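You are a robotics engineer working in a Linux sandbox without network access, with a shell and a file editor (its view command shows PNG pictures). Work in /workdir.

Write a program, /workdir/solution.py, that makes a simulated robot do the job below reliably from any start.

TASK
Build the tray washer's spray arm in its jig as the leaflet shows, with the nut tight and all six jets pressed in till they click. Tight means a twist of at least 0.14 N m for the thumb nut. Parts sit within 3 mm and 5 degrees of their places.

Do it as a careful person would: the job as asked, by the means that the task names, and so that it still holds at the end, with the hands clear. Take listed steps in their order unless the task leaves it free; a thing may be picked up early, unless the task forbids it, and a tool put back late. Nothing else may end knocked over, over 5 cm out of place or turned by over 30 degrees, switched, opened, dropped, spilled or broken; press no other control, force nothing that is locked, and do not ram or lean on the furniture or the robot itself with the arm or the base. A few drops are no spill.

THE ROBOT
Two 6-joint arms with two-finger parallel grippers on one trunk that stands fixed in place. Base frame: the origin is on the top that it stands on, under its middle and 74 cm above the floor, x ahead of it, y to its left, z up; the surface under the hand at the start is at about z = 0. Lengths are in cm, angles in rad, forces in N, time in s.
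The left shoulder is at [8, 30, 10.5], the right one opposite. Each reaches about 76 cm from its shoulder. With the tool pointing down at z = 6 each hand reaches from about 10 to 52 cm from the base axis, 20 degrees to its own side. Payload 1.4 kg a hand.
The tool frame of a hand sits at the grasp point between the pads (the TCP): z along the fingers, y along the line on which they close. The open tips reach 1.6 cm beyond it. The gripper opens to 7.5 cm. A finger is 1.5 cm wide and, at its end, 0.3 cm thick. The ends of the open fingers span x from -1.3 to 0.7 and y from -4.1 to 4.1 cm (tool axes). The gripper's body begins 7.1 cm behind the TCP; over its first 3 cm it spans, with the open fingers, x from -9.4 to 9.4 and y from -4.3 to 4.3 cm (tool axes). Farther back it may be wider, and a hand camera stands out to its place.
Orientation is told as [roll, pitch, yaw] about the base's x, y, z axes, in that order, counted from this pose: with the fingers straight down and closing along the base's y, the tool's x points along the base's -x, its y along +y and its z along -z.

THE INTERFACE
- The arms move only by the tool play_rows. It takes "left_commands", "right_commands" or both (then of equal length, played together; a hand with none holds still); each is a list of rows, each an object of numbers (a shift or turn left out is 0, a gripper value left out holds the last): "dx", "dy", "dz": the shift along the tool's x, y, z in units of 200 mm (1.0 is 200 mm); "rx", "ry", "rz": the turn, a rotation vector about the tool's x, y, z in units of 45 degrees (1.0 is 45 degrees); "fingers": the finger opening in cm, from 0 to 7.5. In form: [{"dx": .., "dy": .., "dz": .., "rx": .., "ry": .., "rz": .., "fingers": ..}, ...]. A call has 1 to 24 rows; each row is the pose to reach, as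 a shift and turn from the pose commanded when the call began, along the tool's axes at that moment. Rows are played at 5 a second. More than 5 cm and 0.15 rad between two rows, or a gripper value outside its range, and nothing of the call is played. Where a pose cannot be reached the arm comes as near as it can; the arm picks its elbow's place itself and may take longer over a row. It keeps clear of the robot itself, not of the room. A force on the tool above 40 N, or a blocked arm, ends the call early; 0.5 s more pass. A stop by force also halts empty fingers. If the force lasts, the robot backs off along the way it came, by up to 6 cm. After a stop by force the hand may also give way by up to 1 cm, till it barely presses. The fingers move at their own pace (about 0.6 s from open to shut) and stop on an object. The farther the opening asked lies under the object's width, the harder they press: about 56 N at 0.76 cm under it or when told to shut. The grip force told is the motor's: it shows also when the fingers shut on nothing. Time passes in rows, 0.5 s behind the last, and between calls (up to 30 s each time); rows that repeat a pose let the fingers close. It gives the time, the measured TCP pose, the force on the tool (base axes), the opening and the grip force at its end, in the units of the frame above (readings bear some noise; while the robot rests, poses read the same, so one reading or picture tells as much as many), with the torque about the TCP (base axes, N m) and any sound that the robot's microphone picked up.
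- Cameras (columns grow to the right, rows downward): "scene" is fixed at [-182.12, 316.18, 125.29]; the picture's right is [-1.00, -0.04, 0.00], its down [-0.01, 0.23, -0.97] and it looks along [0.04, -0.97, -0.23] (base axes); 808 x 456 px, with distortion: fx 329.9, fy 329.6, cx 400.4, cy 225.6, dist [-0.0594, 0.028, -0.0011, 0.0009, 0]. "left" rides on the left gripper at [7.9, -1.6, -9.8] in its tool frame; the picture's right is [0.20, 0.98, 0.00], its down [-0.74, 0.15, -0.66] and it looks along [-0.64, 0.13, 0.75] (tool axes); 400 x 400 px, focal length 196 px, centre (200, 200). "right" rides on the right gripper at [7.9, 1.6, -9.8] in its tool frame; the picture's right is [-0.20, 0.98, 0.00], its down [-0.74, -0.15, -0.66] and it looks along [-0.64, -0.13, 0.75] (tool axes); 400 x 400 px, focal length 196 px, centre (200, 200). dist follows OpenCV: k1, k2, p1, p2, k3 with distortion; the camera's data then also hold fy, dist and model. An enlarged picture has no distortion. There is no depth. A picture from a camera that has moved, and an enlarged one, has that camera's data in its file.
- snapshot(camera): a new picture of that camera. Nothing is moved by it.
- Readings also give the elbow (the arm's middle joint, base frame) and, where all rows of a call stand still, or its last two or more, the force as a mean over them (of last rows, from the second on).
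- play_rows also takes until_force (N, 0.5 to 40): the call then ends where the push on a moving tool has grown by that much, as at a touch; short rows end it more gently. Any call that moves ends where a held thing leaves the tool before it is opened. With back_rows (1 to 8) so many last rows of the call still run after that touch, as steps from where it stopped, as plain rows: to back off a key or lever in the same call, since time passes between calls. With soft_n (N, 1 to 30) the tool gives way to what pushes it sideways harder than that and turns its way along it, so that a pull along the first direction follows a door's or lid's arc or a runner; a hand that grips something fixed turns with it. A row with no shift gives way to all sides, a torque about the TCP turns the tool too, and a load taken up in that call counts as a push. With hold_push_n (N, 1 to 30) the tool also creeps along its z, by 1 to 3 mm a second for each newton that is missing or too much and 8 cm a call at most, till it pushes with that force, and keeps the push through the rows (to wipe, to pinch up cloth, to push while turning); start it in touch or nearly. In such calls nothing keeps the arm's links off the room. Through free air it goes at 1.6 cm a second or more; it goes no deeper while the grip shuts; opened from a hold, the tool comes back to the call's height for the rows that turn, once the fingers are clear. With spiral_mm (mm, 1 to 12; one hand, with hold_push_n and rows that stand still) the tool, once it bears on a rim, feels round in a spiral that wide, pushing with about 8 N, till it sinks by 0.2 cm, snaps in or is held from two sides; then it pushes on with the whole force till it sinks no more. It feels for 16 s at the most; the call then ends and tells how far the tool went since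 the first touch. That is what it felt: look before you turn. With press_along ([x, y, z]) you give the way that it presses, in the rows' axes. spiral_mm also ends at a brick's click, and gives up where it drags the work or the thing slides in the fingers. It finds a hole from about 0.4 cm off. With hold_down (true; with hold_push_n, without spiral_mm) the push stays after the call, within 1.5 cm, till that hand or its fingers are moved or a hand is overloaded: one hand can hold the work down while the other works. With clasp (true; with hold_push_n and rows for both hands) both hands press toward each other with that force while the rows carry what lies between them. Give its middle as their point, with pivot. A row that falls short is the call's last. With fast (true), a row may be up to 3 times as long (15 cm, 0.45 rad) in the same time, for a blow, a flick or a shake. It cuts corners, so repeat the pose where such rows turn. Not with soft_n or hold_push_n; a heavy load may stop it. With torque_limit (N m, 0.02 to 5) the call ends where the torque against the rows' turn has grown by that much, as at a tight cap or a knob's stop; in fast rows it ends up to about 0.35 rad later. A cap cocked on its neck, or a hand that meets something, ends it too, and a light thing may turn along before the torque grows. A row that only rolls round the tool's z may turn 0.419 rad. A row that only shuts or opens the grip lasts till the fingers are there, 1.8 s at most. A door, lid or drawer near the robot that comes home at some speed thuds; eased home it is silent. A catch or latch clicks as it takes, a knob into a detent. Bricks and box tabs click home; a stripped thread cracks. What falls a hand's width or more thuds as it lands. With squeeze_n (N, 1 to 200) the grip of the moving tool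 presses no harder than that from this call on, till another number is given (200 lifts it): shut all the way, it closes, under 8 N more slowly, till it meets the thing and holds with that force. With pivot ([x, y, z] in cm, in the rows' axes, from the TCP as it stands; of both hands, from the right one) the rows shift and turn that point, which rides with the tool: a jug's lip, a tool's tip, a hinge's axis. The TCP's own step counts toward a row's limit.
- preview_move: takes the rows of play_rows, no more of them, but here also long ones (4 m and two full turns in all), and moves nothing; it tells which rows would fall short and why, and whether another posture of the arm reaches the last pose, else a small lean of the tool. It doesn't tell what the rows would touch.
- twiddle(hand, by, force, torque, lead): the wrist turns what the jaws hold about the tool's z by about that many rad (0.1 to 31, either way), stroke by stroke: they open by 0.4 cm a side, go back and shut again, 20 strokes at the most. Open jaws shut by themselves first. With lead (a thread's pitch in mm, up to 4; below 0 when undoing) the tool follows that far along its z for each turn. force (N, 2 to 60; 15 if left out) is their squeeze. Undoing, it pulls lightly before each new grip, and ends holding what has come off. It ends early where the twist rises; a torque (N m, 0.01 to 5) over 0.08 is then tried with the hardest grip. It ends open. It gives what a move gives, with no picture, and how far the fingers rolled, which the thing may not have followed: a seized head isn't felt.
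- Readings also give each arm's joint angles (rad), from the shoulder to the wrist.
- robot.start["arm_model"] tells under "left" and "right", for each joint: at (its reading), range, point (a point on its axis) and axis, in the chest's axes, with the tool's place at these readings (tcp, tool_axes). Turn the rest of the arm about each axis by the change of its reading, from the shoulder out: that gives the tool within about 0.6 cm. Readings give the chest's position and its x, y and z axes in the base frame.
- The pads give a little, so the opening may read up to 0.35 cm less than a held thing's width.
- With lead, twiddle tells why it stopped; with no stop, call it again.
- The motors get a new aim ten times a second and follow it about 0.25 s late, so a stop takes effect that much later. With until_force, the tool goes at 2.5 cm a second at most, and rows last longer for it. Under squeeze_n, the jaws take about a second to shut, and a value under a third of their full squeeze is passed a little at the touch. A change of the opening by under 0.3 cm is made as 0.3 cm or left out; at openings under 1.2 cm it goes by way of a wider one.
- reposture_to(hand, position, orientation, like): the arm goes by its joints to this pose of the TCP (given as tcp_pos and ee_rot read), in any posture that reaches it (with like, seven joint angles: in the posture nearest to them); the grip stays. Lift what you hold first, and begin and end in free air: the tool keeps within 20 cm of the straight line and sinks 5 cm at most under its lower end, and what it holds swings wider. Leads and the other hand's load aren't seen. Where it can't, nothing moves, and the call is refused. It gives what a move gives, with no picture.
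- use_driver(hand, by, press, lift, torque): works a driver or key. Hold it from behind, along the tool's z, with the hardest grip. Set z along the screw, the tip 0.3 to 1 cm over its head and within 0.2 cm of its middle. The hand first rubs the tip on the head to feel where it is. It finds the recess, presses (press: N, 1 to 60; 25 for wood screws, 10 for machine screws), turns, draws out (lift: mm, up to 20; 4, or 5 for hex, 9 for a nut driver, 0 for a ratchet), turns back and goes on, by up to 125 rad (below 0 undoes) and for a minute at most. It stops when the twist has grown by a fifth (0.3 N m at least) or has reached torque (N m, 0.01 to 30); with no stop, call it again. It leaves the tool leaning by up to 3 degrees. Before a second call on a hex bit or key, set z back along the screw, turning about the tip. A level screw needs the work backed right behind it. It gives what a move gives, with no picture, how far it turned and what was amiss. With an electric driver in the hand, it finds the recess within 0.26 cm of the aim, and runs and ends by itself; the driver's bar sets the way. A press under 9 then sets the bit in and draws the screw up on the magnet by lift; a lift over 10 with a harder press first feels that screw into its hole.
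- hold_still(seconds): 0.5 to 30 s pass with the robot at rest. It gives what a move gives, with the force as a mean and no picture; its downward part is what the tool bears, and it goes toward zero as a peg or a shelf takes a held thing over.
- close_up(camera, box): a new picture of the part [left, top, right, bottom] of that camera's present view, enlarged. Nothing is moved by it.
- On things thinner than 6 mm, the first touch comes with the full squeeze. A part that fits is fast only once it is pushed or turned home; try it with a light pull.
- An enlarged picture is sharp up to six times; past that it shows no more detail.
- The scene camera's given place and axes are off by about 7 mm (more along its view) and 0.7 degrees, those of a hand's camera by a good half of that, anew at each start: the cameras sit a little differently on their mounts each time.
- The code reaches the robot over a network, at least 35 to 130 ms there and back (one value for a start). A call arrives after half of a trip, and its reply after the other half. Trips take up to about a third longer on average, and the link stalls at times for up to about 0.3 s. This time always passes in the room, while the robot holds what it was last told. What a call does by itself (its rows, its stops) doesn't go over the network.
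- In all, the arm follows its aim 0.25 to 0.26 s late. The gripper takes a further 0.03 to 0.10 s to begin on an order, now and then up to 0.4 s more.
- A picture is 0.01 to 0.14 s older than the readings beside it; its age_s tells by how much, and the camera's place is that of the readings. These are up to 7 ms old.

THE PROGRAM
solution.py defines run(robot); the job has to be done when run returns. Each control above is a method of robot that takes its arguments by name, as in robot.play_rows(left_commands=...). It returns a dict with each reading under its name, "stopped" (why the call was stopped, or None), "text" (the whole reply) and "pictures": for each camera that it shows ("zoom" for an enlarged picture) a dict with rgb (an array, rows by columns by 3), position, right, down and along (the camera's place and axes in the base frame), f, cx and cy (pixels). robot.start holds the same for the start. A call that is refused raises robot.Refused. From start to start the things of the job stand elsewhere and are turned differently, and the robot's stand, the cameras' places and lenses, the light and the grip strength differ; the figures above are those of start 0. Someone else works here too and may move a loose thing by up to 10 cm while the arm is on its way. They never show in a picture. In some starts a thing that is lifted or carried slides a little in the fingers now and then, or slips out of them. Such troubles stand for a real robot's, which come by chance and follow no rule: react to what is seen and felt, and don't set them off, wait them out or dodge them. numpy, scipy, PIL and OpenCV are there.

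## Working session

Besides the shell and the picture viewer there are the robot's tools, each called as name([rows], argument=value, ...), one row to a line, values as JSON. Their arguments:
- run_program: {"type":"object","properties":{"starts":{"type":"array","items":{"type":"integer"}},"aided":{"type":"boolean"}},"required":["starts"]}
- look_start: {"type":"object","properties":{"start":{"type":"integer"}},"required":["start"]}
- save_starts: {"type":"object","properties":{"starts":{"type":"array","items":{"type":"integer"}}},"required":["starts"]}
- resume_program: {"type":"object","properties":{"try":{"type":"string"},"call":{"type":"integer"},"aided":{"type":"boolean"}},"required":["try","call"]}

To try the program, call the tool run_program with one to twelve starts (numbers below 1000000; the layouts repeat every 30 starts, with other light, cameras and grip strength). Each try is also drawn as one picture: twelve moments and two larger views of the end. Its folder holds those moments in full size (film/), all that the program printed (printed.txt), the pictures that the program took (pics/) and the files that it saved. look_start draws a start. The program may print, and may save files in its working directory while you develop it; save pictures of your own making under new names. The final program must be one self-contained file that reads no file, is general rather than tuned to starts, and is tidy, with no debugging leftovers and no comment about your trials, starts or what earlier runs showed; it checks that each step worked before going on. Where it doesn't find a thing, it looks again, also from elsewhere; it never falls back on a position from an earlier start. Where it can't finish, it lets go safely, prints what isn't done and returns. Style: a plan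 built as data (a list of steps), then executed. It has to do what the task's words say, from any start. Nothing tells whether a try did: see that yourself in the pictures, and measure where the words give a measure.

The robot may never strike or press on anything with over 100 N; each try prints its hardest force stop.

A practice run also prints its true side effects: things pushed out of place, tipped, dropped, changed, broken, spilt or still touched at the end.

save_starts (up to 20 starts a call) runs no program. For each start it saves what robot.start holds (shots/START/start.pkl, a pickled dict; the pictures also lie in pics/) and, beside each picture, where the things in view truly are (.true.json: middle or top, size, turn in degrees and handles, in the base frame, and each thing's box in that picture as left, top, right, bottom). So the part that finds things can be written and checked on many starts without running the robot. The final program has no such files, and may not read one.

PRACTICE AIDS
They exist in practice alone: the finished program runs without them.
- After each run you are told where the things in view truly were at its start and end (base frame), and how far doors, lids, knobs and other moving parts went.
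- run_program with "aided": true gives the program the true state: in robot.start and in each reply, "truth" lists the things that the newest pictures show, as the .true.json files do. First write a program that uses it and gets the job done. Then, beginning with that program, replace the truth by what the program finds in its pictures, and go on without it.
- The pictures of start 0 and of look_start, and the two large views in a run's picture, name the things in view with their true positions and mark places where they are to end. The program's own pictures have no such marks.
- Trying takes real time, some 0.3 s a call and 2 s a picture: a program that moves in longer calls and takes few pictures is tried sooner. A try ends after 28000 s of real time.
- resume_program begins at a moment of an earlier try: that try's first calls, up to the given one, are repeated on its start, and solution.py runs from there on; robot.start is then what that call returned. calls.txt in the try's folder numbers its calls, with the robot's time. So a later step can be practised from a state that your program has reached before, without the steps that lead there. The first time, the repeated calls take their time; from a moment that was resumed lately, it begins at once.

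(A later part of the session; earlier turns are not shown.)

```bash
cd /workdir && cat src/f_planning.py
```

```text
# ------------------------------------------------------------------------------------------------
# Grasps, seats, and the choice among them
# ------------------------------------------------------------------------------------------------

DOWN = turn(Y * PI)
LIFT = 3.5                                      # the straight way down to a grasp and up from it

LEANS = (0, -0.2, 0.2, -0.4, 0.4, -0.6, 0.6, -0.75)     # above 0 the camera is lifted

# tool is the tool's pose in the thing's frame, laid its pose in the frame of a spot on the table
# when it lays the thing down there.  A square grasp turns the thing into line with the pads.
Grasp = collections.namedtuple("Grasp", "tool laid width cost square")


def tool_at(x, y, z, yaw, lean):
    """The pose of a tool with its pads at a point, or as low as its fingers' ends may go."""
    hand = DOWN @ turn(Y * lean) @ pose(-PAD)
    ends = carry(hand, [(FINGER[0, 1], 0, TIP), (FINGER[0, 2], 0, TIP)])
    return spot_at(x, y, yaw, max(z, 0.25 - ends[:, 2].min())) @ hand


def span(points, margin=0.0):
    """Of points in the tool's frame, those that the fingers meet on either side as they shut."""
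    back = TIP + margin - points[:, 2]
    points = points[(back > 0) & (points[:, 0] < FINGER[0, 1] + margin) & (
        points[:, 0] > np.interp(back, FINGER[:, 0], FINGER[:, 2]) - margin)]
    y = points[:, 1] if len(points) else np.zeros(0)
    return points[y < y.min(initial=9) + 0.06], points[y > y.max(initial=-9) - 0.06]


@functools.lru_cache(maxsize=None)
def grasps(kind):
    """The grasps with which a part that lies in its usual way can be fitted."""
    yaws, both, rest = np.arange(24) * PI / 12, (0, PI), RESTS[kind][0]
    if kind in ("axle", "ring", "nut"):
        z, width = {"axle": (3.4, 1.6), "ring": (0.6, 3.4), "nut": (1.1, 3.04)}[kind]
        ways = [(0, yaw, lean, 0) for yaw in yaws for lean in LEANS[:1 if kind == "nut" else 5]]
    elif kind == "tube":
        z, width = TUBE_SIDE / 2, TUBE_SIDE
        ways = [(x, yaw, lean, abs(x) / 3) for x in (0, -2.5, 2.5, -5, 5) for yaw in both
                for lean in LEANS[:5]]
    elif kind == "stopper":
        z, width = 0.94, 2.56
        ways = [(x, PI, lean, 0) for x, lean in ((-1.12, 0.4), (-1.06, 0.2), (-0.97, 0), (-1.25, -0.2))]
        ways += [(-1.5, PI, -0.38, 0.4), (-1.36, 0, -0.4, 0.2), (-1.19, 0, -0.5, 0), (-1.05, 0, -0.6, 0.2)]
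    else:
        z, width = JETS[kind]["radius"], 2 * JETS[kind]["radius"]
        ways = [(0.3, PI, lean, 2.2 + 4 * lean) for lean in (-0.55, -0.65, -0.73)]
    found = [(tool_at(x, 0, z, yaw, lean), cost + 1.5 * lean ** 2) for x, yaw, lean, cost in ways]
    return [Grasp(inv(rest) @ tool, tool, width, cost, True) for tool, cost in found]


def righted(kind, rest, tool, yaw, lean):
    """The pose of a tool that sets a toppled thing down so that it falls toward its usual rest; None
    if there is none.  The tube is rolled over an edge, the others are tipped between the pads."""
    shape, spot = SHAPES[kind], turn(Z * yaw)
    turns = ([turn(X * roll) for roll in (-1, 1)] if kind == "tube"
             else [turn(spot[:3, 1] * (end - lean)) for end in LEANS])
    tip = min(turns, key=lambda rotation: off_rest(kind, rotation @ rest))
    gain = {"tube": 0.95, "ring": 0.7, "nut": 1.3 if rest[2, 2] < -0.5 else 0.95}.get(kind, 1.15)
    if off_rest(kind, tip @ rest) > max(off_rest(kind, rest) - gain, 0.12):
        return None
    x, y, _ = carry(tip @ rest, shape.middle)
    return shift(-x, -y, -carry(tip @ rest, shape.corners)[:, 2].min()) @ tip @ tool


@functools.lru_cache(maxsize=None)
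def pinches(kind, number):
    """Grasps from all sides of a thing in one of its rests: those that serve to lay it somewhere
    else as it is, and those that tip it over toward its usual rest."""
    shape, rest, plain, tipping = SHAPES[kind], RESTS[kind][number], [], []
    points, middle = carry(rest, shape.points), carry(rest, shape.middle)
    offsets = np.linspace(-0.66, 0.66, 7) * min(shape.half.max(), 12)
    rises = (0.6,) if kind == "tube" and number else (0, 0.35)
    for yaw, offset, rise, lean in itertools.product(np.arange(24) * PI / 12, offsets, rises, LEANS):
        x, y, _ = middle + offset * turn(Z * yaw)[:3, 0]
        tool = tool_at(x, y, middle[2] + rise, yaw, lean)
        local = carry(inv(tool), points)
        (near, far), wider = span(local, -0.1), span(local, 0.2)
        if min(len(near), len(far)) == 0:
            continue
        low, high = wider[0][:, 1].min(), wider[1][:, 1].max()
        width, along = far[:, 1].max() - near[:, 1].min(), tool[:3, :3].T @ turn(Z * yaw)[:3, 0]
        apart = max((near @ along).min() - (far @ along).max(),
                    (far @ along).min() - (near @ along).max(), 0)
        slant = max(apart / max(width, 0.1), (high - low - width) / 0.6)
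        if not 1.2 < width < 6 or slant > 0.55:
            continue
        tool = tool @ shift(y=(low + high) / 2)
        cost = 0.2 + 1.5 * lean ** 2 + 2 * rise + 4 * slant + 0.3 * abs(offset) + 0.1 * width
        plain.append(Grasp(inv(rest) @ tool, tool, high - low, cost, False))
        laid = righted(kind, rest, tool, yaw, lean) if number else None
        if laid is not None:
            tipping.append(plain[-1]._replace(laid=laid))
    return plain, tipping


class Seat:
    """Where a part ends: its pose on a base, about the axis of a pivot, and how it gets there.

    The part may be turned about its z by any of the turns, and goes in along way, a direction in
    its frame.  clear, mouth and stop are lengths before the end: there it is free of everything,
    there it has to be in line, and there a light push ends.  A firm fit goes on under a hard push."""

    def __init__(self, base, place, turns, way, clear, mouth=None, stop=0.0, pivot=None, firm=False):
        self.base, self.pivot, self.place, self.turns = base, pivot or base, place, turns
        self.way, self.clear, self.mouth, self.stop = way, clear, mouth or clear, stop
        self.firm, self.limit = firm, 0.12 if firm else stop + min((self.mouth - stop) / 2, 0.7)

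    def pose(self, angle, before=0.0):
        frame = pose(self.pivot.pose[:3, 3], self.base.pose[:3, :3])
        return frame @ self.place @ turn(Z * angle) @ pose(-before * self.way)

    @property
    def direction(self):
        return self.pose(0)[:3, :3] @ self.way

    def way_left(self, thing):
        return (self.pose(0) - thing.pose)[:3, 3] @ self.direction

    @property
    def things(self):
        return list(dict.fromkeys([self.base, self.pivot]))


def seats_for(scene, kind):
    """The seats of a kind of part that are still free."""
    jig, axle, tube = (scene.one(name) for name in ("jig", "axle", "tube"))
    any_turn = np.arange(48 if kind in JETS else 24) * PI / (24 if kind in JETS else 12)
    if kind == "axle":
        seats = [Seat(jig, shift(z=PLATE), np.arange(4) * PI / 2, -Z, 1.0)]
    elif kind == "ring":
        seats = [Seat(jig, shift(z=1.4), any_turn, -Z, 5.4, 3.9, pivot=axle)]
    elif kind == "tube":
        seats = [Seat(jig, shift(z=SEAT - PLATE), (0, PI), -Z, 4.2, 2.7, pivot=axle)]
    elif kind == "nut":
        seats = [Seat(jig, shift(z=5.3), any_turn, -Z, 1.5, stop=0.75, pivot=axle)]
    elif kind == "stopper":
        seats = [Seat(tube, turn(Z * end) @ shift(-TUBE_END, 0, TUBE_SIDE / 2), (0,), X, PLUG,
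                      stop=PLUG - 0.5, firm=True) for end in (0, PI)]
    else:
        length = JETS[kind]["length"]
        seats = [Seat(tube, shift(x, 0, TUBE_SIDE), any_turn, -Z, length, stop=length - 0.7, firm=True)
                 for x in HOLES[kind]]
    taken = [thing.pose[:3, 3] for thing in scene.fitted(kind)]
    return [seat for seat in seats if all(norm(seat.pose(0)[:3, 3] - spot) > 2.5 for spot in taken)]


Move = collections.namedtuple("Move", "cost arm grasp spot")
NO_MOVE = Move(np.inf, None, None, None)


def cheapest(entries):
    return min(entries, key=lambda entry: entry[0])


class Planner:
    """Chooses the hand and the grasp for a part, and where to lay it down if none leads home."""

    def __init__(self, scene):
        self.scene = scene

    def rate(self, arm, tools, gaps, retreat, but, quick=False, push=None, leeway=0.0, margin=0.7):
        """The cost of bringing the tool to each pose from that pose plus a retreat; inf if it fails.
        Less room than a margin costs; with leeway the fingers may even seem to graze things."""
        away = tools.copy()
        away[:, :3, 3] += retreat
        joints, joints_away = arm.joints_for(tools), arm.joints_for(away)
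        room = np.minimum(arm.chain.room(joints), arm.chain.room(joints_away))
        if push is not None:
            room = np.minimum(room, arm.chain.room(joints + arm.chain.lead(joints, push)) + 0.1)
        costs = np.where(room > 0.04 - 0.2 * leeway, 3.5 * ramp(room, 0.3, 0) ** 2, np.inf)
        if quick:
            return costs
        gaps, least = np.broadcast_to(gaps, len(tools)), np.full(len(tools), np.inf)
        for postures, wider in ((joints, 0.7), (joints, 0), ((joints + joints_away) / 2, 0.7),
                                (joints_away, 0.7)):
            chosen = np.flatnonzero(np.isfinite(costs))
            for some in np.split(chosen, range(200, len(chosen), 200)) if len(chosen) else ():
                table, things = self.scene.clearance(arm, postures[some], gaps[some] + wider, but=but)
                least[some] = np.minimum(least[some], things)
                costs[some[(table < -0.05) | (things < 0.03 - leeway)]] = np.inf
        chosen = np.isfinite(costs)
        sight = carry((tools + away)[chosen] / 2, np.linspace(arm.mount.value[:3, 3], PAD, 12)[:-2])
        costs[chosen] += 4 * ramp(self.scene.room(sight, np.zeros(10), but), 0.6, 0)
        return costs + 3 * ramp(least, margin, 0) ** 2 + 10 * ramp(least, 0, -1)

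    @staticmethod
    def leeway(thing):
        return min(0.12 * thing.setbacks, 0.5)

    def at_spots(self, arm, thing, spots, chosen, quick):
        """The costs of taking or laying down a thing, for each of the spots and grasps."""
        tools = spots[:, None] @ np.array([grasp.laid for grasp in chosen])
        gaps = np.tile([grasp.width for grasp in chosen], len(spots))
        costs = self.rate(arm, tools.reshape(-1, 4, 4), gaps, LIFT * Z, [thing], quick)
        return costs.reshape(len(spots), -1)

    def at_seat(self, arm, thing, seat, holds, width, leeway=0.0):
        """The costs of fitting a thing, for each of the seat's turns and each hold."""
        tools = np.array([seat.pose(angle) for angle in seat.turns])[:, None] @ holds
        costs = self.rate(arm, tools.reshape(-1, 4, 4), width, -seat.direction * (seat.clear + 1.2),
                          [thing], push=28 * seat.direction if seat.firm else None,
                          leeway=leeway + self.leeway(thing), margin=0.35)
        return costs.reshape(len(tools), -1)

    def free_spots(self, thing):
        """Spots on the table to lay a thing down, and a cost for how crowded each is."""
        points = GRID[::7, ::7][cv2.erode(self.scene.table.astype(np.uint8),
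                                          np.ones((31, 31)))[::7, ::7] > 0].astype(float)
        points = points[(points[:, 0] > 12) & (points[:, 0] < 52)]
        spots = np.array([spot_at(x, y, k * PI / 6) for x, y, _ in points for k in range(12)])
        outline = carry(spots @ RESTS[thing.kind][0],
                        thing.shape.points[::1 + len(thing.shape.points) // 25])
        site = SITE.distance(carry(inv(self.scene.one("jig").pose), outline.reshape(-1, 3)))
        room = np.minimum(self.scene.room(outline, np.full(outline.shape[1], 2.0), [thing]) + 2,
                          site.reshape(len(spots), -1).min(1))
        return spots[room > 2], 1.5 * ramp(room[room > 2], 5, 2)

    def homeward(self, thing, seats):
        """The (cost, arm, grasp) of each way to fit a thing; without seats, a guess."""
        table, found = grasps(thing.kind), []
        holds = np.array([grasp.tool for grasp in table])
        for arm in self.scene.arms:
            costs = [self.at_seat(arm, thing, seat, holds, table[0].width).min(0) for seat in seats]
            costs = np.min(costs, axis=0) if seats else np.zeros(len(table))
            found += [(cost + grasp.cost, arm, grasp) for cost, grasp in zip(costs, table)]
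        return found

    def first_seats(self, thing, seats):
        """Those of some seats whose filling bars the way to the others least."""
        def cost(seat):
            return min(cheapest(self.homeward(thing, [seat]))[0], 9)

        costs, tolls = {seat: cost(seat) for seat in seats}, {}
        for seat in seats:
            self.scene.things.append(Thing(Belief(), thing.kind, seat.pose(0), 0.0))
            tolls[seat] = sum(cost(other) - costs[other] for other in seats if other is not seat)
            self.scene.things.pop()
        say("# seats", np.array(list(costs.values())), np.array(list(tolls.values())))
        return [seat for seat in seats if tolls[seat] < min(tolls.values()) + 0.7]

    def takes(self, thing, ways):
        """Adds to the (cost, arm, grasp) of some ways the cost of taking a thing where it lies."""
        found = []
        for arm in self.scene.arms:
            own = [way for way in ways if way[1] is arm and np.isfinite(way[0])]
            if own:
                holds = np.array([way[2].tool for way in own])
                costs = self.rate(arm, thing.pose @ holds, [way[2].width for way in own], LIFT * Z,
                                  [thing], leeway=self.leeway(thing))
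                for hold in (hold for other, hold in thing.tried if other is arm):
                    costs += 2 * np.exp(-norm((holds - hold)[:, :3, :3], axis=(1, 2)) ** 2 / 0.3)
                found += [(way[0] + cost, *way[1:]) for way, cost in zip(own, costs)]
        return found

    def plan(self, thing, seats=()):
        """The best Move toward one of the seats; without seats, toward a free spot."""
        onward, direct = self.homeward(thing, seats), NO_MOVE
        if seats and thing.rest == 0:
            direct = cheapest([NO_MOVE] + [Move(*way, None) for way in self.takes(thing, onward)])
        say("# plan", thing.kind, thing.rest, thing.middle, "home", cheapest(onward)[0], "direct",
            direct.cost)
        if direct.cost < 3 or np.isinf(cheapest(onward)[0]):
            return direct
        plain, tipping = ([(grasp.cost, arm, grasp) for arm in self.scene.arms for grasp in some]
                          for some in pinches(thing.kind, thing.rest))
        move = self.detour(thing, self.takes(thing, tipping if thing.rest else plain), onward)
        if thing.rest and move.arm is None:
            onward = [(cost, arm, grasp._replace(laid=RESTS[thing.kind][thing.rest] @ grasp.tool))
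                      for cost, arm, grasp in tipping]
            move = self.detour(thing, self.takes(thing, plain), onward)
        return cheapest([move, direct])

    def detour(self, thing, ways, onward):
        """The best Move to a spot on the table, given the (cost, arm, grasp) of each way to hold a
        thing now, and of each way to fit it."""
        spots, crowding = self.free_spots(thing)

        def legs(options, some, quick):
            rows = [(np.full(len(some), np.inf), None, None)]
            for arm in self.scene.arms:
                chosen = sorted((way for way in options if way[1] is arm and np.isfinite(way[0])),
                                key=lambda way: way[0])[:16]
                if chosen:
                    there = self.at_spots(arm, thing, spots[some], [way[2] for way in chosen], quick)
                    rows += [(way[0] + there[:, k], *way[1:]) for k, way in enumerate(chosen)]
            costs = np.array([row[0] for row in rows])
            return costs.min(0), [rows[k][1:] for k in costs.argmin(0)]

        def totals(some, quick):
            (first, how), (second, _) = legs(ways, some, quick), legs(onward, some, quick)
            nearer = 20 + 0.2 * norm(spots[some, :2, 3] - (25, 0), axis=1)
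            way = 0.01 * norm(spots[some, :3, 3] - thing.middle, axis=1)
            return first + np.minimum(second, nearer) + crowding[some] + way + 2, how

        rough, best = totals(np.arange(len(spots)), True)[0], NO_MOVE
        order = np.argsort(rough)[:min(240, np.isfinite(rough).sum())]
        for some in np.split(order, range(24, len(order), 24)) if len(order) else ():
            if rough[some[0]] > best.cost - 0.5:
                break
            costs, how = totals(some, False)
            k = costs.argmin()
            best = cheapest([best, Move(costs[k], *how[k], spots[some[k]])])
        say("# detour", best.cost, best.arm and (best.arm.name, best.spot[:2, 3], best.grasp.cost,
                                                 best.grasp.width))
        return best

    def stroke(self, nut, hold):
        """The arm that turns the nut best, and the turns of its stroke."""
        turns, found = -0.11 * np.arange(115), []
        tools = np.array([nut.seat.pose(angle) for angle in turns]) @ hold
        for arm in self.scene.arms:
            costs = self.rate(arm, tools, 4.0, Z, [nut, *self.scene.every("tube")],
                              leeway=0.25 + self.leeway(nut))
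            free = np.isfinite(costs)
            for run in np.split(np.arange(len(turns)), np.flatnonzero(np.diff(free)) + 1):
                found.append((np.sum(costs[run] / 5 - 1), arm, turns[run[1:-2]]))
        return cheapest(found)[1:]

    def opening(self, arm, thing, grasp):
        """The opening of the fingers that leaves the most room to a thing and its neighbours."""
        spare = np.arange(0.4, 2.1, 0.2)
        joints = np.tile(arm.joints_for(thing.pose @ grasp.tool), (len(spare), 1))
        room = self.scene.clearance(arm, joints, grasp.width + spare, but=[thing])[1]
        return min(grasp.width + spare[np.minimum(room + 0.1, spare / 2).argmax()], 7.5)

    def best_seat(self, arm, thing, seats):
        """The (cost, seat, turn) at which a held thing is fitted best."""
        found = []
        for seat in seats:
            costs = self.at_seat(arm, thing, seat, inv(thing.value)[None], arm.gap, 0.2)[:, 0]
            found.append((costs.min(), seat, seat.turns[costs.argmin()]))
        return cheapest(found)

    def viewpoint(self, thing, earlier=(), distances=(7, 10, 15, 20)):
        """The arm, and the pose of its tool, that give a good look at a thing, and another than
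        from some earlier places."""
        leans = (0, 0.3, -0.3, 0.6, -0.6, 0.9, -0.9)
        options = list(itertools.product(np.arange(16) * PI / 8, leans, distances))
        tools = np.array([pose(thing.middle) @ turn(Z * yaw) @ DOWN @ turn(Y * lean)
                          @ shift(-1.5, 0, -distance) for yaw, lean, distance in options])
        found, outline = [], carry(thing.pose, thing.shape.points[::1 + len(thing.shape.points) // 40])
        for arm in self.scene.arms:
            joints = arm.joints_for(tools)
            usable = np.flatnonzero(arm.chain.room(joints) > 0.05)
            if not len(usable):
                continue
            room = np.min(self.scene.clearance(arm, joints[usable], 6.0), axis=0)
            for k in usable[room > 1.5]:
                eye = (tools[k] @ arm.mount.value)[:3, 3]
                hidden = sum(other.shape.hides(carry(inv(other.pose), outline),
                                               carry(inv(other.pose), eye), -0.05).mean()
                             for other in self.scene.things if other is not thing
                             and norm(other.middle - thing.middle) < other.shape.radius + 8)
                ray = unit(eye - thing.middle)
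                alike = sum(ramp(ray @ unit(place - thing.middle), 0.7, 1) for place in earlier)
                if thing.kind == "tube" and "tube" in self.scene.fallen:
                    hidden += ramp(abs(np.cross(thing.pose[:3, 0], ray)[2]), 0.55, 0.2)
                found.append((0.15 * options[k][2] + 4 * abs(ray[2] - 0.9) + 6 * hidden + 5 * alike
                              + 0.2 * abs(joints[k] - arm.joints).max(), arm, tools[k]))
        return min(found, key=lambda entry: entry[0], default=(0, None, None))[1:]

    def route(self, arm, goal, gap, load):
        """Postures that lead from the present one to a goal with room all round; None if none do."""
        start, rng = arm.joints, np.random.default_rng(0)
        ends = np.min(self.scene.clearance(arm, np.array([start, goal]), gap, load), axis=0)

        def judge(vias):
            path = rows_along(arm.chain, [start, *vias, goal], 2.5)
            if arm.chain.room(np.array(vias)).min() < min(0.0, arm.chain.room(start)):
                return np.inf, vias
            room = np.min(self.scene.clearance(arm, path, gap, load), axis=0)
            steps = np.arange(len(path))
            wanted = np.minimum(3, np.minimum(ends[0] + 0.8 * (steps + 1), ends[1] + 0.8 * steps[::-1]))
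            barred = room < np.minimum(0.4 * wanted, wanted - 0.5) - 0.1
            return 0.1 * len(path) + np.sum(np.maximum(wanted - room, 0) ** 2) + 100 * barred.any(), vias

        raised = np.eye(6)[1]
        options = [[start - a * raised, goal - b * raised]
                   for a, b in ((0, 0), (0.2, 0), (0, 0.2), (0.2, 0.2), (0.45, 0.45), (0.1, 0.1), (0.1, 0))]
        best = judge(options[0])
        if best[0] > 0.1 * len(rows_along(arm.chain, [start, goal], 2.5)) + 0.2:
            tucked = [np.r_[q[0], -0.2, 1.8, 1.2, PI / 2, q[5]] for q in (start, goal)]
            options.append([options[3][0], *tucked, options[3][1]])
            best = cheapest(map(judge, options))
        for attempt in range(150):
            if best[0] < (8 if attempt < 30 else 100):
                break
            vias = best[1] if len(best[1]) > 2 else [best[1][0], sum(best[1]) / 2, best[1][1]]
            shaken = [q + rng.normal(0, 0.25, 6) * (rng.random() < 0.5) for q in vias]
            best = cheapest([best, judge(shaken)])
        say("# route", round(best[0], 1), attempt, len(best[1]), ends)
        return rows_along(arm.chain, [start, *best[1], goal], 3.5) if best[0] < 100 else None


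def rows_along(chain, postures, step):
    """Postures along a polygon, no more than a step and 0.13 rad of the tool apart."""
    rows = []
    for a, b in zip(postures, postures[1:]):
        tools = chain.forward(np.linspace(a, b, 9))
        shifts = norm(np.diff(tools[:, :3, 3], axis=0), axis=1)
        turns = norm(np.diff(tools[:, :3, :3], axis=0), axis=(1, 2)) / np.sqrt(2)
        count = int(np.ceil(8 * max(shifts.max() / step, turns.max() / 0.125) - 1e-6))
        rows += list(np.linspace(a, b, count + 1)[1:])
    return np.array(rows or [postures[-1]])
```

```bash
cd /workdir && cat src/g_moving.py; cat dev/story.sh dev/lib2.py dev/replay.py dev/hooks.py dev/inject.py
```

```text
# ------------------------------------------------------------------------------------------------
# Moving and looking
# ------------------------------------------------------------------------------------------------

class Trouble(Exception):
    """An attempt has failed; the job may go on with another one."""


# Poses of the survey: reach, bearing (inward from the arm's foot), height, lean of the tool.
SURVEY = [(20, -0.3, 15, 0), (20, 0.3, 15, 0), (20, 0.85, 15, 0), (20, 1.35, 15, 0),
          (26, 1.1, 22, -0.4), (26, 0.55, 22, -0.4), (26, 0, 22, -0.4), (26, -0.55, 22, -0.4),
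          (26, -1.1, 22, -0.4), (20, -1.4, 15, 0), (20, -0.85, 15, 0)]
PARKED = SURVEY[-1]


class Body:
    """The robot with what it knows: moves the arms and takes pictures."""

    def __init__(self, robot):
        self.robot, self.scene = robot, Scene(robot.start)
        self.planner, self.arms = Planner(self.scene), self.scene.arms
        self.heard, self.surveys = "", 0

    def call(self, control, **arguments):
        reply = getattr(self.robot, control)(**arguments)
        if "left_tcp_pos" in reply:
            for arm in self.arms:
                arm.note(reply)
                arm.wander(arm.joints)
        self.heard += "".join(line for line in reply["text"].splitlines() if line.startswith("heard"))
        return reply

    def load(self, arm):
        return next((thing for thing in self.scene.things if thing.hand is arm), None)

    def play(self, arm, postures, gap=None, rest=1, start=None, **options):
        """Moves the motors' aim as from a posture, the present one if none is given, through some
        others; gives the reason if the arm was stopped."""
        start = arm.joints if start is None else start
        poses, origin = list(arm.chain.forward(np.array(postures))), arm.chain.forward(start)
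        poses += poses[-1:] * rest
        arm.aim, short = arm.aim + postures[-1] - start, False
        for first in range(0, len(poses), 22):
            chunk = poses[first - short:first + 22]
            steps = [six(inv(origin) @ T) / np.repeat([20, PI / 4], 3) for T in chunk]
            rows = [dict(zip(("dx", "dy", "dz", "rx", "ry", "rz"), step.tolist())) for step in steps]
            if gap is not None:
                rows = [dict(row, fingers=float(np.clip(gap, 0, 7.5))) for row in rows]
            reply = self.call("play_rows", **{arm.name + "_commands": rows}, **options)
            if reply["stopped"]:
                arm.aim = arm.joints
                return reply["stopped"]
            short |= "out of reach" in reply["text"]
            origin = arm.chain.forward(arm.joints) if short else chunk[-1]
        if short:
            arm.aim = arm.joints + arm.chain.lead(arm.joints, -arm.force)
        return None

    def bear(self, arm, aim):
        """Sets the motors' aim, which leads the arm while it pushes."""
        return self.play(arm, rows_along(arm.chain, [arm.aim, aim], 2.0), start=arm.aim)

    def ease(self, arm):
        """Takes the push off the tool."""
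        for _ in range(3):
            if abs((arm.aim - arm.joints) * Chain.STIFFNESS).max() > 70:
                self.bear(arm, arm.joints)

    def set_fingers(self, arm, gap, **options):
        self.play(arm, [arm.joints], gap, rest=2, **options)

    def step_to(self, arm, target, stride=1.5, **options):
        """One straight move of the tool toward a true pose."""
        here = arm.pose
        way = six(inv(here) @ target)
        count = int(max(norm(way[:3]) / stride, norm(way[3:]) / 0.1)) + 1
        postures = arm.joints_for(np.array([between(here, target, (k + 1) / count)
                                            for k in range(count)]))
        if arm.chain.room(postures).min() < -0.3:
            raise Trouble("a pose is out of reach")
        play, base = arm.play, arm.joints[0]
        for posture in postures:
            if abs(posture[0] - base - play) > 0.0006:
                play = -np.sign(posture[0] - base - play) * arm.PLAY
            base = posture[0] = posture[0] - play
        return self.play(arm, postures, **options)

    def glide(self, arm, target, within=0.1, rounds=5, **options):
        """Moves the tool straight to a true pose, and makes up for where it falls short."""
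        for _ in range(rounds):
            miss = six(inv(arm.pose) @ target)
            if norm(miss[:3]) < within and norm(miss[3:]) < 0.005 + within / 10:
                break
            stopped = self.step_to(arm, target, **options)
            if stopped:
                return stopped
        arm.aim = arm.joints
        return None

    def travel(self, arm, target, gap=None, within=0.4):
        """Takes the tool to a true pose round all that is in the way, the other arm parked."""
        self.park(next(other for other in self.arms if other is not arm))
        self.swing_to(arm, arm.joints_for(target), gap)
        if self.glide(arm, target, within, rounds=2):
            raise Trouble("the arm has met something")

    def swing_to(self, arm, goal, gap=None):
        if np.isnan(goal).any():
            raise Trouble("a pose is out of reach")
        path = self.planner.route(arm, goal, max(arm.gap, gap or 0), self.load(arm))
        if path is None:
            raise Trouble("there is no free way for the arm")
        if self.play(arm, path, gap):
            raise Trouble("the arm was stopped on its way")

    def survey_posture(self, arm, reach, bearing, height, lean):
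        return arm.chain.inverse(shift(*arm.foot[:2, 3], height) @ turn(-Z * arm.side * bearing)
                                 @ shift(reach) @ DOWN @ turn(Y * lean))

    def park(self, arm):
        goal = self.survey_posture(arm, *PARKED)
        if abs(goal - arm.joints).max() > 0.2:
            self.swing_to(arm, goal)

    def snap(self, arm):
        return Picture(arm, self.call("snapshot", camera=arm.name)["pictures"][arm.name])

    def zoom(self, arm, points, border=0.8):
        """An enlarged picture of some points in the base frame, with a border round them."""
        view = arm.view
        points = carry(inv(arm.pose @ arm.mount.value), points)
        pixels = view.project(points)
        low, high = pixels.min(0), pixels.max(0)
        size = np.clip(max(high - low) + 2 * border * view.f / max(points[:, 2].mean(), 5),
                       view.size / 5.5, view.size)
        corner = np.clip((low + high - size) / 2, 0, view.size - size)
        box = [int(value) for value in (*corner, *(corner.astype(int) + int(size)))]
        return Picture(arm, self.call("close_up", camera=arm.name, box=box)["pictures"]["zoom"])

    def calibrate_camera(self, arm):
        """Finds where a camera truly sits from its view of the fingers at two openings."""
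        for gap in (3.0, 7.5):
            self.set_fingers(arm, gap)
            self.set_fingers(arm, gap)
            ends = carry(arm.pose, [(0, side * gap / 2, z) for side in (-1, 1) for z in (TIP, -4)])
            self.scene.measure_fingers(self.zoom(arm, ends, 1.2))

    def first_survey(self):
        """Looks over the whole table with both hands, to learn the arms' errors and find the things."""
        scene, pictures = self.scene, []
        for arm in self.arms:
            for place in SURVEY:
                goal = self.survey_posture(arm, *place)
                self.play(arm, rows_along(arm.chain, [arm.joints, goal], 4), 7.5)
                if place is SURVEY[0]:
                    self.calibrate_camera(arm)
                pictures.append(self.snap(arm))
        pictures += [arm.view for arm in self.arms]
        calibrate_joints(scene.belief, self.arms, pictures)
        for arm, foot in zip(self.arms, scene.every("foot")):
            foot.value = shift(*arm.stand.value[:2, 3])
        scene.find_large(pictures)
        scene.find_small(pictures, scene.missing())

    def survey(self, enough):
        """Looks over the table again, each time from other places, till enough() has been found."""
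        self.surveys += 1
        farther, aside = ((0, 0), (7, 0.25), (-3, -0.25))[self.surveys % 3]
        for arm in self.arms:
            self.park(next(other for other in self.arms if other is not arm))
            pictures = []
            for reach, bearing, height, lean in SURVEY:
                goal = self.survey_posture(arm, reach + farther, bearing + aside, height, lean)
                if np.min(self.scene.clearance(arm, goal[None], 7.5)) > 1.5:
                    self.swing_to(arm, goal, 7.5)
                    pictures.append(self.snap(arm))
            self.scene.review(pictures)
            for kind in COLOURS:
                if COLOURS[kind] not in HUES and not self.scene.one(kind):
                    self.scene.find_on_tops(pictures, kind)
            if enough():
                return
#!/bin/bash
# story.sh RUN FROM TO : short story
awk -v a=$2 -v b=${3:-99999} '$1>=a && $1<=b' /workdir/runs/$1/log.txt | grep -E "MARK STEP|TROUBLE|DROP|# plan|# detour|\['|# grip|holes|gone|# (white|black|yellow|red|blue|tube) |REPLY [^N]" | sed -E "s/np.float64//g; s/ +/ /g; s/# //; s/TROUBLE.*Trouble\(/T /; s/([0-9]\.[0-9]{2})[0-9]+/\1/g; s/array//; s/ clock.*//; s/\[ /[/g" | cut -c1-${W:-110}
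exec(open('/workdir/dev/lib.py').read())
_s=say
exec(compile(open('/workdir/dev/hooks.py').read(),'hooks','exec'))
say=_s; Scene.fit=_fit; _D['robot']=None
_U.find_class=lambda s,m,n: globals()[n] if m.startswith('<') or m=='__main__' else pickle.Unpickler.find_class(s,m,n)
def state(run,call): return _U(open('/workdir/runs/%s/state/%d.pkl'%(run,call),'rb')).load()
import re
def pictures(run,B,first=1):
    """call number -> Picture, rebuilt from replies.txt and pics/ (play state is tracked by fresh readings)"""
    d='/workdir/runs/%s/'%run; A={a.name:a for a in B.arms}; out={}
    files=sorted((f for f in glob.glob(d+'pics/*.png') if not os.path.basename(f).startswith('000')),key=lambda f:int(os.path.basename(f).split('_')[0]))
    play={h:0. for h in A}; j0={}; gap={}; jt={}
    for l in open(d+'replies.txt'):
        n,c=l.split()[:2]
        if 'left_tcp_pos' in l:
            for h in A:
                q=eval(re.search(h+r'_joint angles: (\[.*?\])',l).group(1))[0]; play[h]=np.clip(play[h]-q+j0.get(h,q),-Arm.PLAY,Arm.PLAY); j0[h]=q
                g=lambda k: eval(re.search(h+'_'+k+r': (\[.*?\])',l).group(1)); r,p_,y=g('ee_rot'); jt[h]=A[h].chain.inverse(pose(g('tcp_pos'))@turn(Z*y)@turn(Y*p_)@turn(X*r)@turn(Y*PI)); co=np.array(g('joint angles'))[Chain.USED]
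                if not abs(jt[h]-co).max()<.03: jt[h]=co
                gap[h]=float(re.search(h+r'_finger_gap: (\S+)',l).group(1))
        if c in('snapshot','close_up'):
            h=re.search(r"'camera': '(\w+)'",l).group(1); f=files.pop(0); J=json.load(open(f[:-3]+'json'))
            J['rgb']=cv2.imread(f)[:,:,::-1]; p=Picture(A[h],J); p.play=play[h]; p.gap=gap[h]; p.joints=jt[h]; p.told=camera_pose(J); out[int(n)]=p
    return out
def old(run,call):
    B=state(run,call); B.scene.__dict__.setdefault('fallen',set())
    for t in B.scene.things: t.__dict__.setdefault('in_the_way',False)
    return B
def last_state(run,upto=99999): return max(n for n in (int(os.path.basename(f)[:-4]) for f in glob.glob('/workdir/runs/%s/state/*.pkl'%run)) if n<=upto)
exec(open('/workdir/dev/lib2.py').read())
import ast
class Halt(BaseException): pass
class Fake:
    class Refused(Exception): pass
    def __init__(s,run,at,upto):
        d='/workdir/runs/%s/'%run; s.n,s.upto,s.R=at,upto,{}
        files=sorted((f for f in glob.glob(d+'pics/*.png') if not os.path.basename(f).startswith('000')),key=lambda f:int(os.path.basename(f).split('_')[0]))
        for l in open(d+'replies.txt'):
            n,c=l.split()[:2]; s.R[int(n)]=(c,l,files.pop(0) if c in('snapshot','close_up') else None)
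    def __getattr__(s,control):
        def f(**kw):
            s.n+=1
            if s.n>s.upto: raise Halt
            if s.n not in s.R: raise s.Refused('x')
            c,l,file=s.R[s.n]
            if c!=control: print('DIVERGED at',s.n,c,control); raise Halt
            text=l[l.index('} ')+2:].replace(' | ','\n'); r=dict(text=text,stopped=next((x for x in text.split('\n') if x.startswith('stopped')),None))
            for x in text.split('\n'):
                k,_,v=x.partition(': ')
                try: r[k]=ast.literal_eval(v.strip())
                except Exception: pass
            if file:
                J=json.load(open(file[:-3]+'json')); J['rgb']=cv2.imread(file)[:,:,::-1]; r['pictures']={'zoom':J,kw['camera']:J}
            return r
        return f
Body.call=_call; mark=lambda *a:0
FITS=[]
_Fit=Fit.__init__
def replay(run,upto,keep=lambda n:False):
    """runs the program on the recorded replies from the last step's start up to a call; FITS gets (call,picture,thing,problem,fit)"""
    m=[(int(l.split()[0]),int(l.split()[3])) for l in open('/workdir/runs/%s/log.txt'%run) if 'MARK STEP' in l and int(l.split()[0])<upto][-1]
    B=state(run,m[0]); B.robot=R=Fake(run,m[0],upto)
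    for t in B.scene.things: t.__dict__.setdefault('angle',0.)
    def fit(self,picture,thing):
        f=_fit(self,picture,thing)
        if keep(R.n) and f.expected>=30:
            rel,es=self.relation(picture,thing); T=rel()
            FITS.append((R.n,picture,thing,(picture,thing.shape,COLOURS.get(thing.kind),T,2*self.belief.doubt(rel,es)+np.diag(np.repeat([0.04,0.004],3)**2),self.blockers(picture,thing.shape,T,[thing])),f))
        return f
    Scene.fit=fit
    try: execute(B,PLAN[m[1]:])
    except Halt: pass
    Scene.fit=_fit
    return B
def show(F,sc=1):
    n,p,t,pr,f=F; d=six(inv(pr[3])@f.pose); print(n,t.kind,'q %.2f strain %.1f'%(f.quality,f.strain),'step',d[:3],np.degrees(d[3:]),'sd',np.sqrt(np.diag(pr[4]))*np.repeat([1,57],3))
    return [draw(p,[(pr[1],T,pr[5])],sc) for T in (pr[3],f.pose)]
import os,pickle,time,sys,traceback
np.set_printoptions(precision=2,suppress=True,linewidth=220)
_D=dict(calls=0,clock=0.0,fits=0,t0=time.time())
def say(*a):
    with open('log.txt','a') as f: print('%d'%_D['calls'],*[('%.2f'%x if isinstance(x,float) else x) for x in a],file=f)
_call=Body.call
def _logged(self,control,**kw):
    _D['calls']+=1
    r=_call(self,control,**kw); _D['clock']=r.get('clock',_D['clock'])
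    if r.get('stopped') or 'heard' in r['text']: say('REPLY',r.get('stopped'),[l for l in r['text'].split('\n') if l.startswith('heard')])
    if r.get('truth'):
        _D['truth']=r['truth']
        with open('truth.txt','a') as f: print(_D['calls'],[[v for k,v in t.items() if k!='size'] for t in r['truth']],file=f)
    for h in ('left','right'):
        if h+'_commands' in kw:
            with open('moves.pkl','ab') as f: pickle.dump((_D['calls'],h,kw[h+'_commands'][-1],{k:r.get(k) for k in [h+'_'+x for x in ('tcp_pos','ee_rot','force','ft_torque','joint angles')]+['stopped']},len(kw)),f)
    with open('replies.txt','a') as f: print(_D['calls'],control,{k:(len(v) if 'commands' in k else v) for k,v in kw.items()},r['text'].replace('\n',' | '),file=f)
    return r
Body.call=_logged
def _draw(p,items):
    im=(255*(p.rgb/255.)**.75).astype(np.uint8)
    for S,T,bl,col in items:
        for u in Edges(p,S,None,T,bl).pixels: cv2.circle(im,tuple(np.round(u).astype(int)),1 if p.f>300 else 0,col,-1)
    return im
_fit=Scene.fit
def _shown(self,picture,thing):
    f=_fit(self,picture,thing)
    if _D.get('live') and f.expected>=30:
        T=self.relation(picture,thing)[0](); d=six(inv(T)@f.pose)
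        say('   fit',thing.kind,'q %.2f ev %.0f/%.0f strain %.1f'%(f.quality,f.evidence,f.expected,getattr(f,'strain',-1)),np.r_[thing.pose[:3,:3]@d[:3],np.degrees(thing.pose[:3,:3]@d[3:])])
        os.makedirs('fits',exist_ok=True)
        if not hasattr(picture,'items'): picture.items=[]; picture.no=_D['calls']
        picture.items.append((thing.shape,f.pose,self.blockers(picture,thing.shape,T,[thing]),(0,255,0) if f.quality>.5 else (255,0,255)))
        cv2.imwrite('fits/%04d.jpg'%picture.no,_draw(picture,picture.items)[:,:,::-1])
    return f
Scene.fit=_shown
class _P(pickle.Pickler):
    def persistent_id(s,o):
        if isinstance(o,Shape): return next((k for k in SHAPES if SHAPES[k] is o),None)
        if o is _D['robot']: return 'robot'
        if isinstance(o,type) and o.__name__ in globals() and globals()[o.__name__] is o and o.__module__.startswith('<'): return 'class:'+o.__name__
class _U(pickle.Unpickler):
    def persistent_load(s,k): return _D.get('robot') if k=='robot' else globals()[k[6:]] if k.startswith('class:') else SHAPES[k]
def mark(name,step=None):
    if step: name='STEP %d %s'%(len(PLAN)-_D.get('plan',len(PLAN))+name,step.words)
    say('MARK',name,'clock %.0f real %.0f'%(_D['clock'],time.time()-_D['t0']),'cpu %.0f'%time.process_time())
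    os.makedirs('state',exist_ok=True); B=_D['body']
    for a in B.arms: a.view.levels={}; a.view.__dict__.pop('items',None)
    with open('state/%d.pkl'%_D['calls'],'wb') as f: _P(f).dump(B)
def restore(robot,run,call):
    _D.update(robot=robot,calls=call,live=True)
    B=_D['body']=_U(open('/workdir/runs/%s/state/%d.pkl'%(run,call),'rb')).load(); return B
_init=Body.__init__
def _keep(self,robot):
    _D.update(robot=robot,body=self); _init(self,robot)
Body.__init__=_keep
_survey=Body.first_survey
def _survey2(self):
    _D['live']=False; _survey(self); _D['live']=True
Body.first_survey=_survey2
def resume(robot,run,call,step):
    B=restore(robot,run,call); _D['plan']=len(PLAN)-step; execute(B,PLAN[step:])
# practice only: lets each part go once on its way to the seat, to exercise the recovery
_approach=Hands.approach
_DROPS=dict(axle=1,ring=1,tube=1,nut=1,stopper=2,**{'blue jet':2,'red jet':2})
_RNG=np.random.default_rng(int(time.time()*1000)%2**31)
def _dropping(self,arm,thing,seat,tool):
    if _DROPS[thing.kind]>0 and not thing.setbacks:
        _DROPS[thing.kind]-=1
        self.park(next(o for o in self.arms if o is not arm))
        path=self.planner.route(arm,arm.joints_for(tool(seat.clear+1.3)),arm.gap,thing)
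        if path is not None and len(path)>3:
            k=int(_RNG.uniform(.2,.85)*len(path)); say('# DROP',thing.kind,k,len(path))
            if k: self.play(arm,path[:k],rest=0)
            self.play(arm,path[k:k+2],arm.gap+1.2,rest=2); self.set_fingers(arm,arm.gap+1); self.set_fingers(arm,0)
            raise Trouble('let go for practice')
    return _approach(self,arm,thing,seat,tool)
Hands.approach=_dropping
```

```bash
cd /workdir && ls runs | grep 042; for s in 75 81 82 84; do echo == $s; grep -n "TROUBLE\|INJECT\|inject" runs/042_start$s/log.txt | cut -c1-160 | head -40; done
```

```text
042_start74
042_start75
042_start76
042_start77
042_start78
042_start79
042_start80
042_start81
042_start82
042_start83
042_start84
042_start85
== 75
135:166 # TROUBLE set the axle into the jig's pocket Trouble('let go for practice')
223:229 # TROUBLE put the bearing ring over the axle Trouble('let go for practice')
236:234 # TROUBLE put the bearing ring over the axle Trouble('there is no free way for the arm')
239:235 # TROUBLE put the bearing ring over the axle Trouble('there is no free way for the arm')
242:235 # TROUBLE put the bearing ring over the axle Trouble('there is no free way for the arm')
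245:235 # TROUBLE put the bearing ring over the axle Trouble('there is no free way for the arm')
248:235 # TROUBLE put the bearing ring over the axle Trouble('there is no free way for the arm')
251:235 # TROUBLE put the bearing ring over the axle Trouble('there is no free way for the arm')
254:235 # TROUBLE put the bearing ring over the axle Trouble('there is no free way for the arm')
257:235 # TROUBLE put the bearing ring over the axle Trouble('there is no free way for the arm')
260:235 # TROUBLE put the bearing ring over the axle Trouble('there is no free way for the arm')
263:235 # TROUBLE put the bearing ring over the axle Trouble('there is no free way for the arm')
266:235 # TROUBLE put the bearing ring over the axle Trouble('there is no free way for the arm')
269:235 # TROUBLE put the bearing ring over the axle Trouble('there is no free way for the arm')
272:235 # TROUBLE put the bearing ring over the axle Trouble('there is no free way for the arm')
275:235 # TROUBLE put the bearing ring over the axle Trouble('there is no free way for the arm')
== 81
90:120 # TROUBLE set the axle into the jig's pocket Trouble('let go for practice')
181:203 # TROUBLE put the bearing ring over the axle Trouble('let go for practice')
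338:355 # TROUBLE lay the spray tube over the axle Trouble('let go for practice')
536:553 # TROUBLE lay the spray tube over the axle Trouble('the tube does not go in')
639:699 # TROUBLE lay the spray tube over the axle Trouble('the tube does not go in')
738:793 # TROUBLE put the thumb nut on Trouble('let go for practice')
831:877 # TROUBLE tighten the thumb nut Trouble('the nut is not on its thread')
845:895 # TROUBLE tighten the thumb nut Trouble('the nut is not on its thread')
851:900 # TROUBLE tighten the thumb nut Trouble('the nut is not on its thread')
857:905 # TROUBLE tighten the thumb nut Trouble('the nut is not on its thread')
== 82
100:123 # TROUBLE set the axle into the jig's pocket Trouble('let go for practice')
149:145 # TROUBLE set the axle into the jig's pocket Trouble('the stopper is not where it seemed to be')
170:154 # TROUBLE set the axle into the jig's pocket Trouble('no hand can take the stopper')
173:154 # TROUBLE set the axle into the jig's pocket Trouble('no hand can take the stopper')
176:154 # TROUBLE set the axle into the jig's pocket Trouble('no hand can take the stopper')
179:154 # TROUBLE set the axle into the jig's pocket Trouble('no hand can take the stopper')
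203:160 # TROUBLE set the axle into the jig's pocket Trouble('no hand can take the stopper')
207:160 # TROUBLE set the axle into the jig's pocket Trouble('no hand can take the stopper')
211:160 # TROUBLE set the axle into the jig's pocket Trouble('no hand can take the stopper')
215:160 # TROUBLE set the axle into the jig's pocket Trouble('no hand can take the stopper')
246:171 # TROUBLE set the axle into the jig's pocket Trouble('the stopper does not lie as expected')
261:178 # TROUBLE set the axle into the jig's pocket Trouble('the stopper is not where it seemed to be')
== 84
62:77 # TROUBLE set the axle into the jig's pocket Trouble('let go for practice')
240:243 # TROUBLE put the bearing ring over the axle Trouble('let go for practice')
340:319 # TROUBLE lay the spray tube over the axle Trouble('let go for practice')
455:421 # TROUBLE lay the spray tube over the axle Trouble('the tube is not where it seemed to be')
565:489 # TROUBLE lay the spray tube over the axle Trouble('the tube is not where it seemed to be')
713:595 # TROUBLE put the thumb nut on Trouble('let go for practice')
744:605 # TROUBLE put the thumb nut on Trouble('the nut does not lie as expected')
759:612 # TROUBLE put the thumb nut on Trouble('the nut is not where it seemed to be')
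771:619 # TROUBLE put the thumb nut on Trouble('the nut is not where it seemed to be')
1065:966 # TROUBLE push an end stopper in Trouble('let go for practice')
1104:993 # TROUBLE push an end stopper in Trouble('let go for practice')
1380:1219 # TROUBLE press a blue jet in Trouble('let go for practice')
1450:1288 # TROUBLE press a blue jet in Trouble('let go for practice')
1474:1300 # TROUBLE press a blue jet in Trouble('no hand can take the blue jet')
1832:1616 # TROUBLE press a blue jet in Trouble('the fingers have missed the blue jet')
1848:1627 # TROUBLE press a blue jet in Trouble('no hand can take the blue jet')
1852:1627 # TROUBLE press a blue jet in Trouble('no hand can take the blue jet')
1856:1627 # TROUBLE press a blue jet in Trouble('no hand can take the blue jet')
1860:1627 # TROUBLE press a blue jet in Trouble('no hand can take the blue jet')
1864:1627 # TROUBLE press a blue jet in Trouble('no hand can take the blue jet')
1868:1627 # TROUBLE press a blue jet in Trouble('no hand can take the blue jet')
1872:1627 # TROUBLE press a blue jet in Trouble('no hand can take the blue jet')
1876:1627 # TROUBLE press a blue jet in Trouble('no hand can take the blue jet')
1880:1627 # TROUBLE press a blue jet in Trouble('no hand can take the blue jet')
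1884:1627 # TROUBLE press a blue jet in Trouble('no hand can take the blue jet')
1888:1627 # TROUBLE press a blue jet in Trouble('no hand can take the blue jet')
1892:1627 # TROUBLE press a blue jet in Trouble('no hand can take the blue jet')
1896:1627 # TROUBLE press a blue jet in Trouble('no hand can take the blue jet')
1900:1627 # TROUBLE press a blue jet in Trouble('no hand can take the blue jet')
1904:1627 # TROUBLE press a blue jet in Trouble('no hand can take the blue jet')
```

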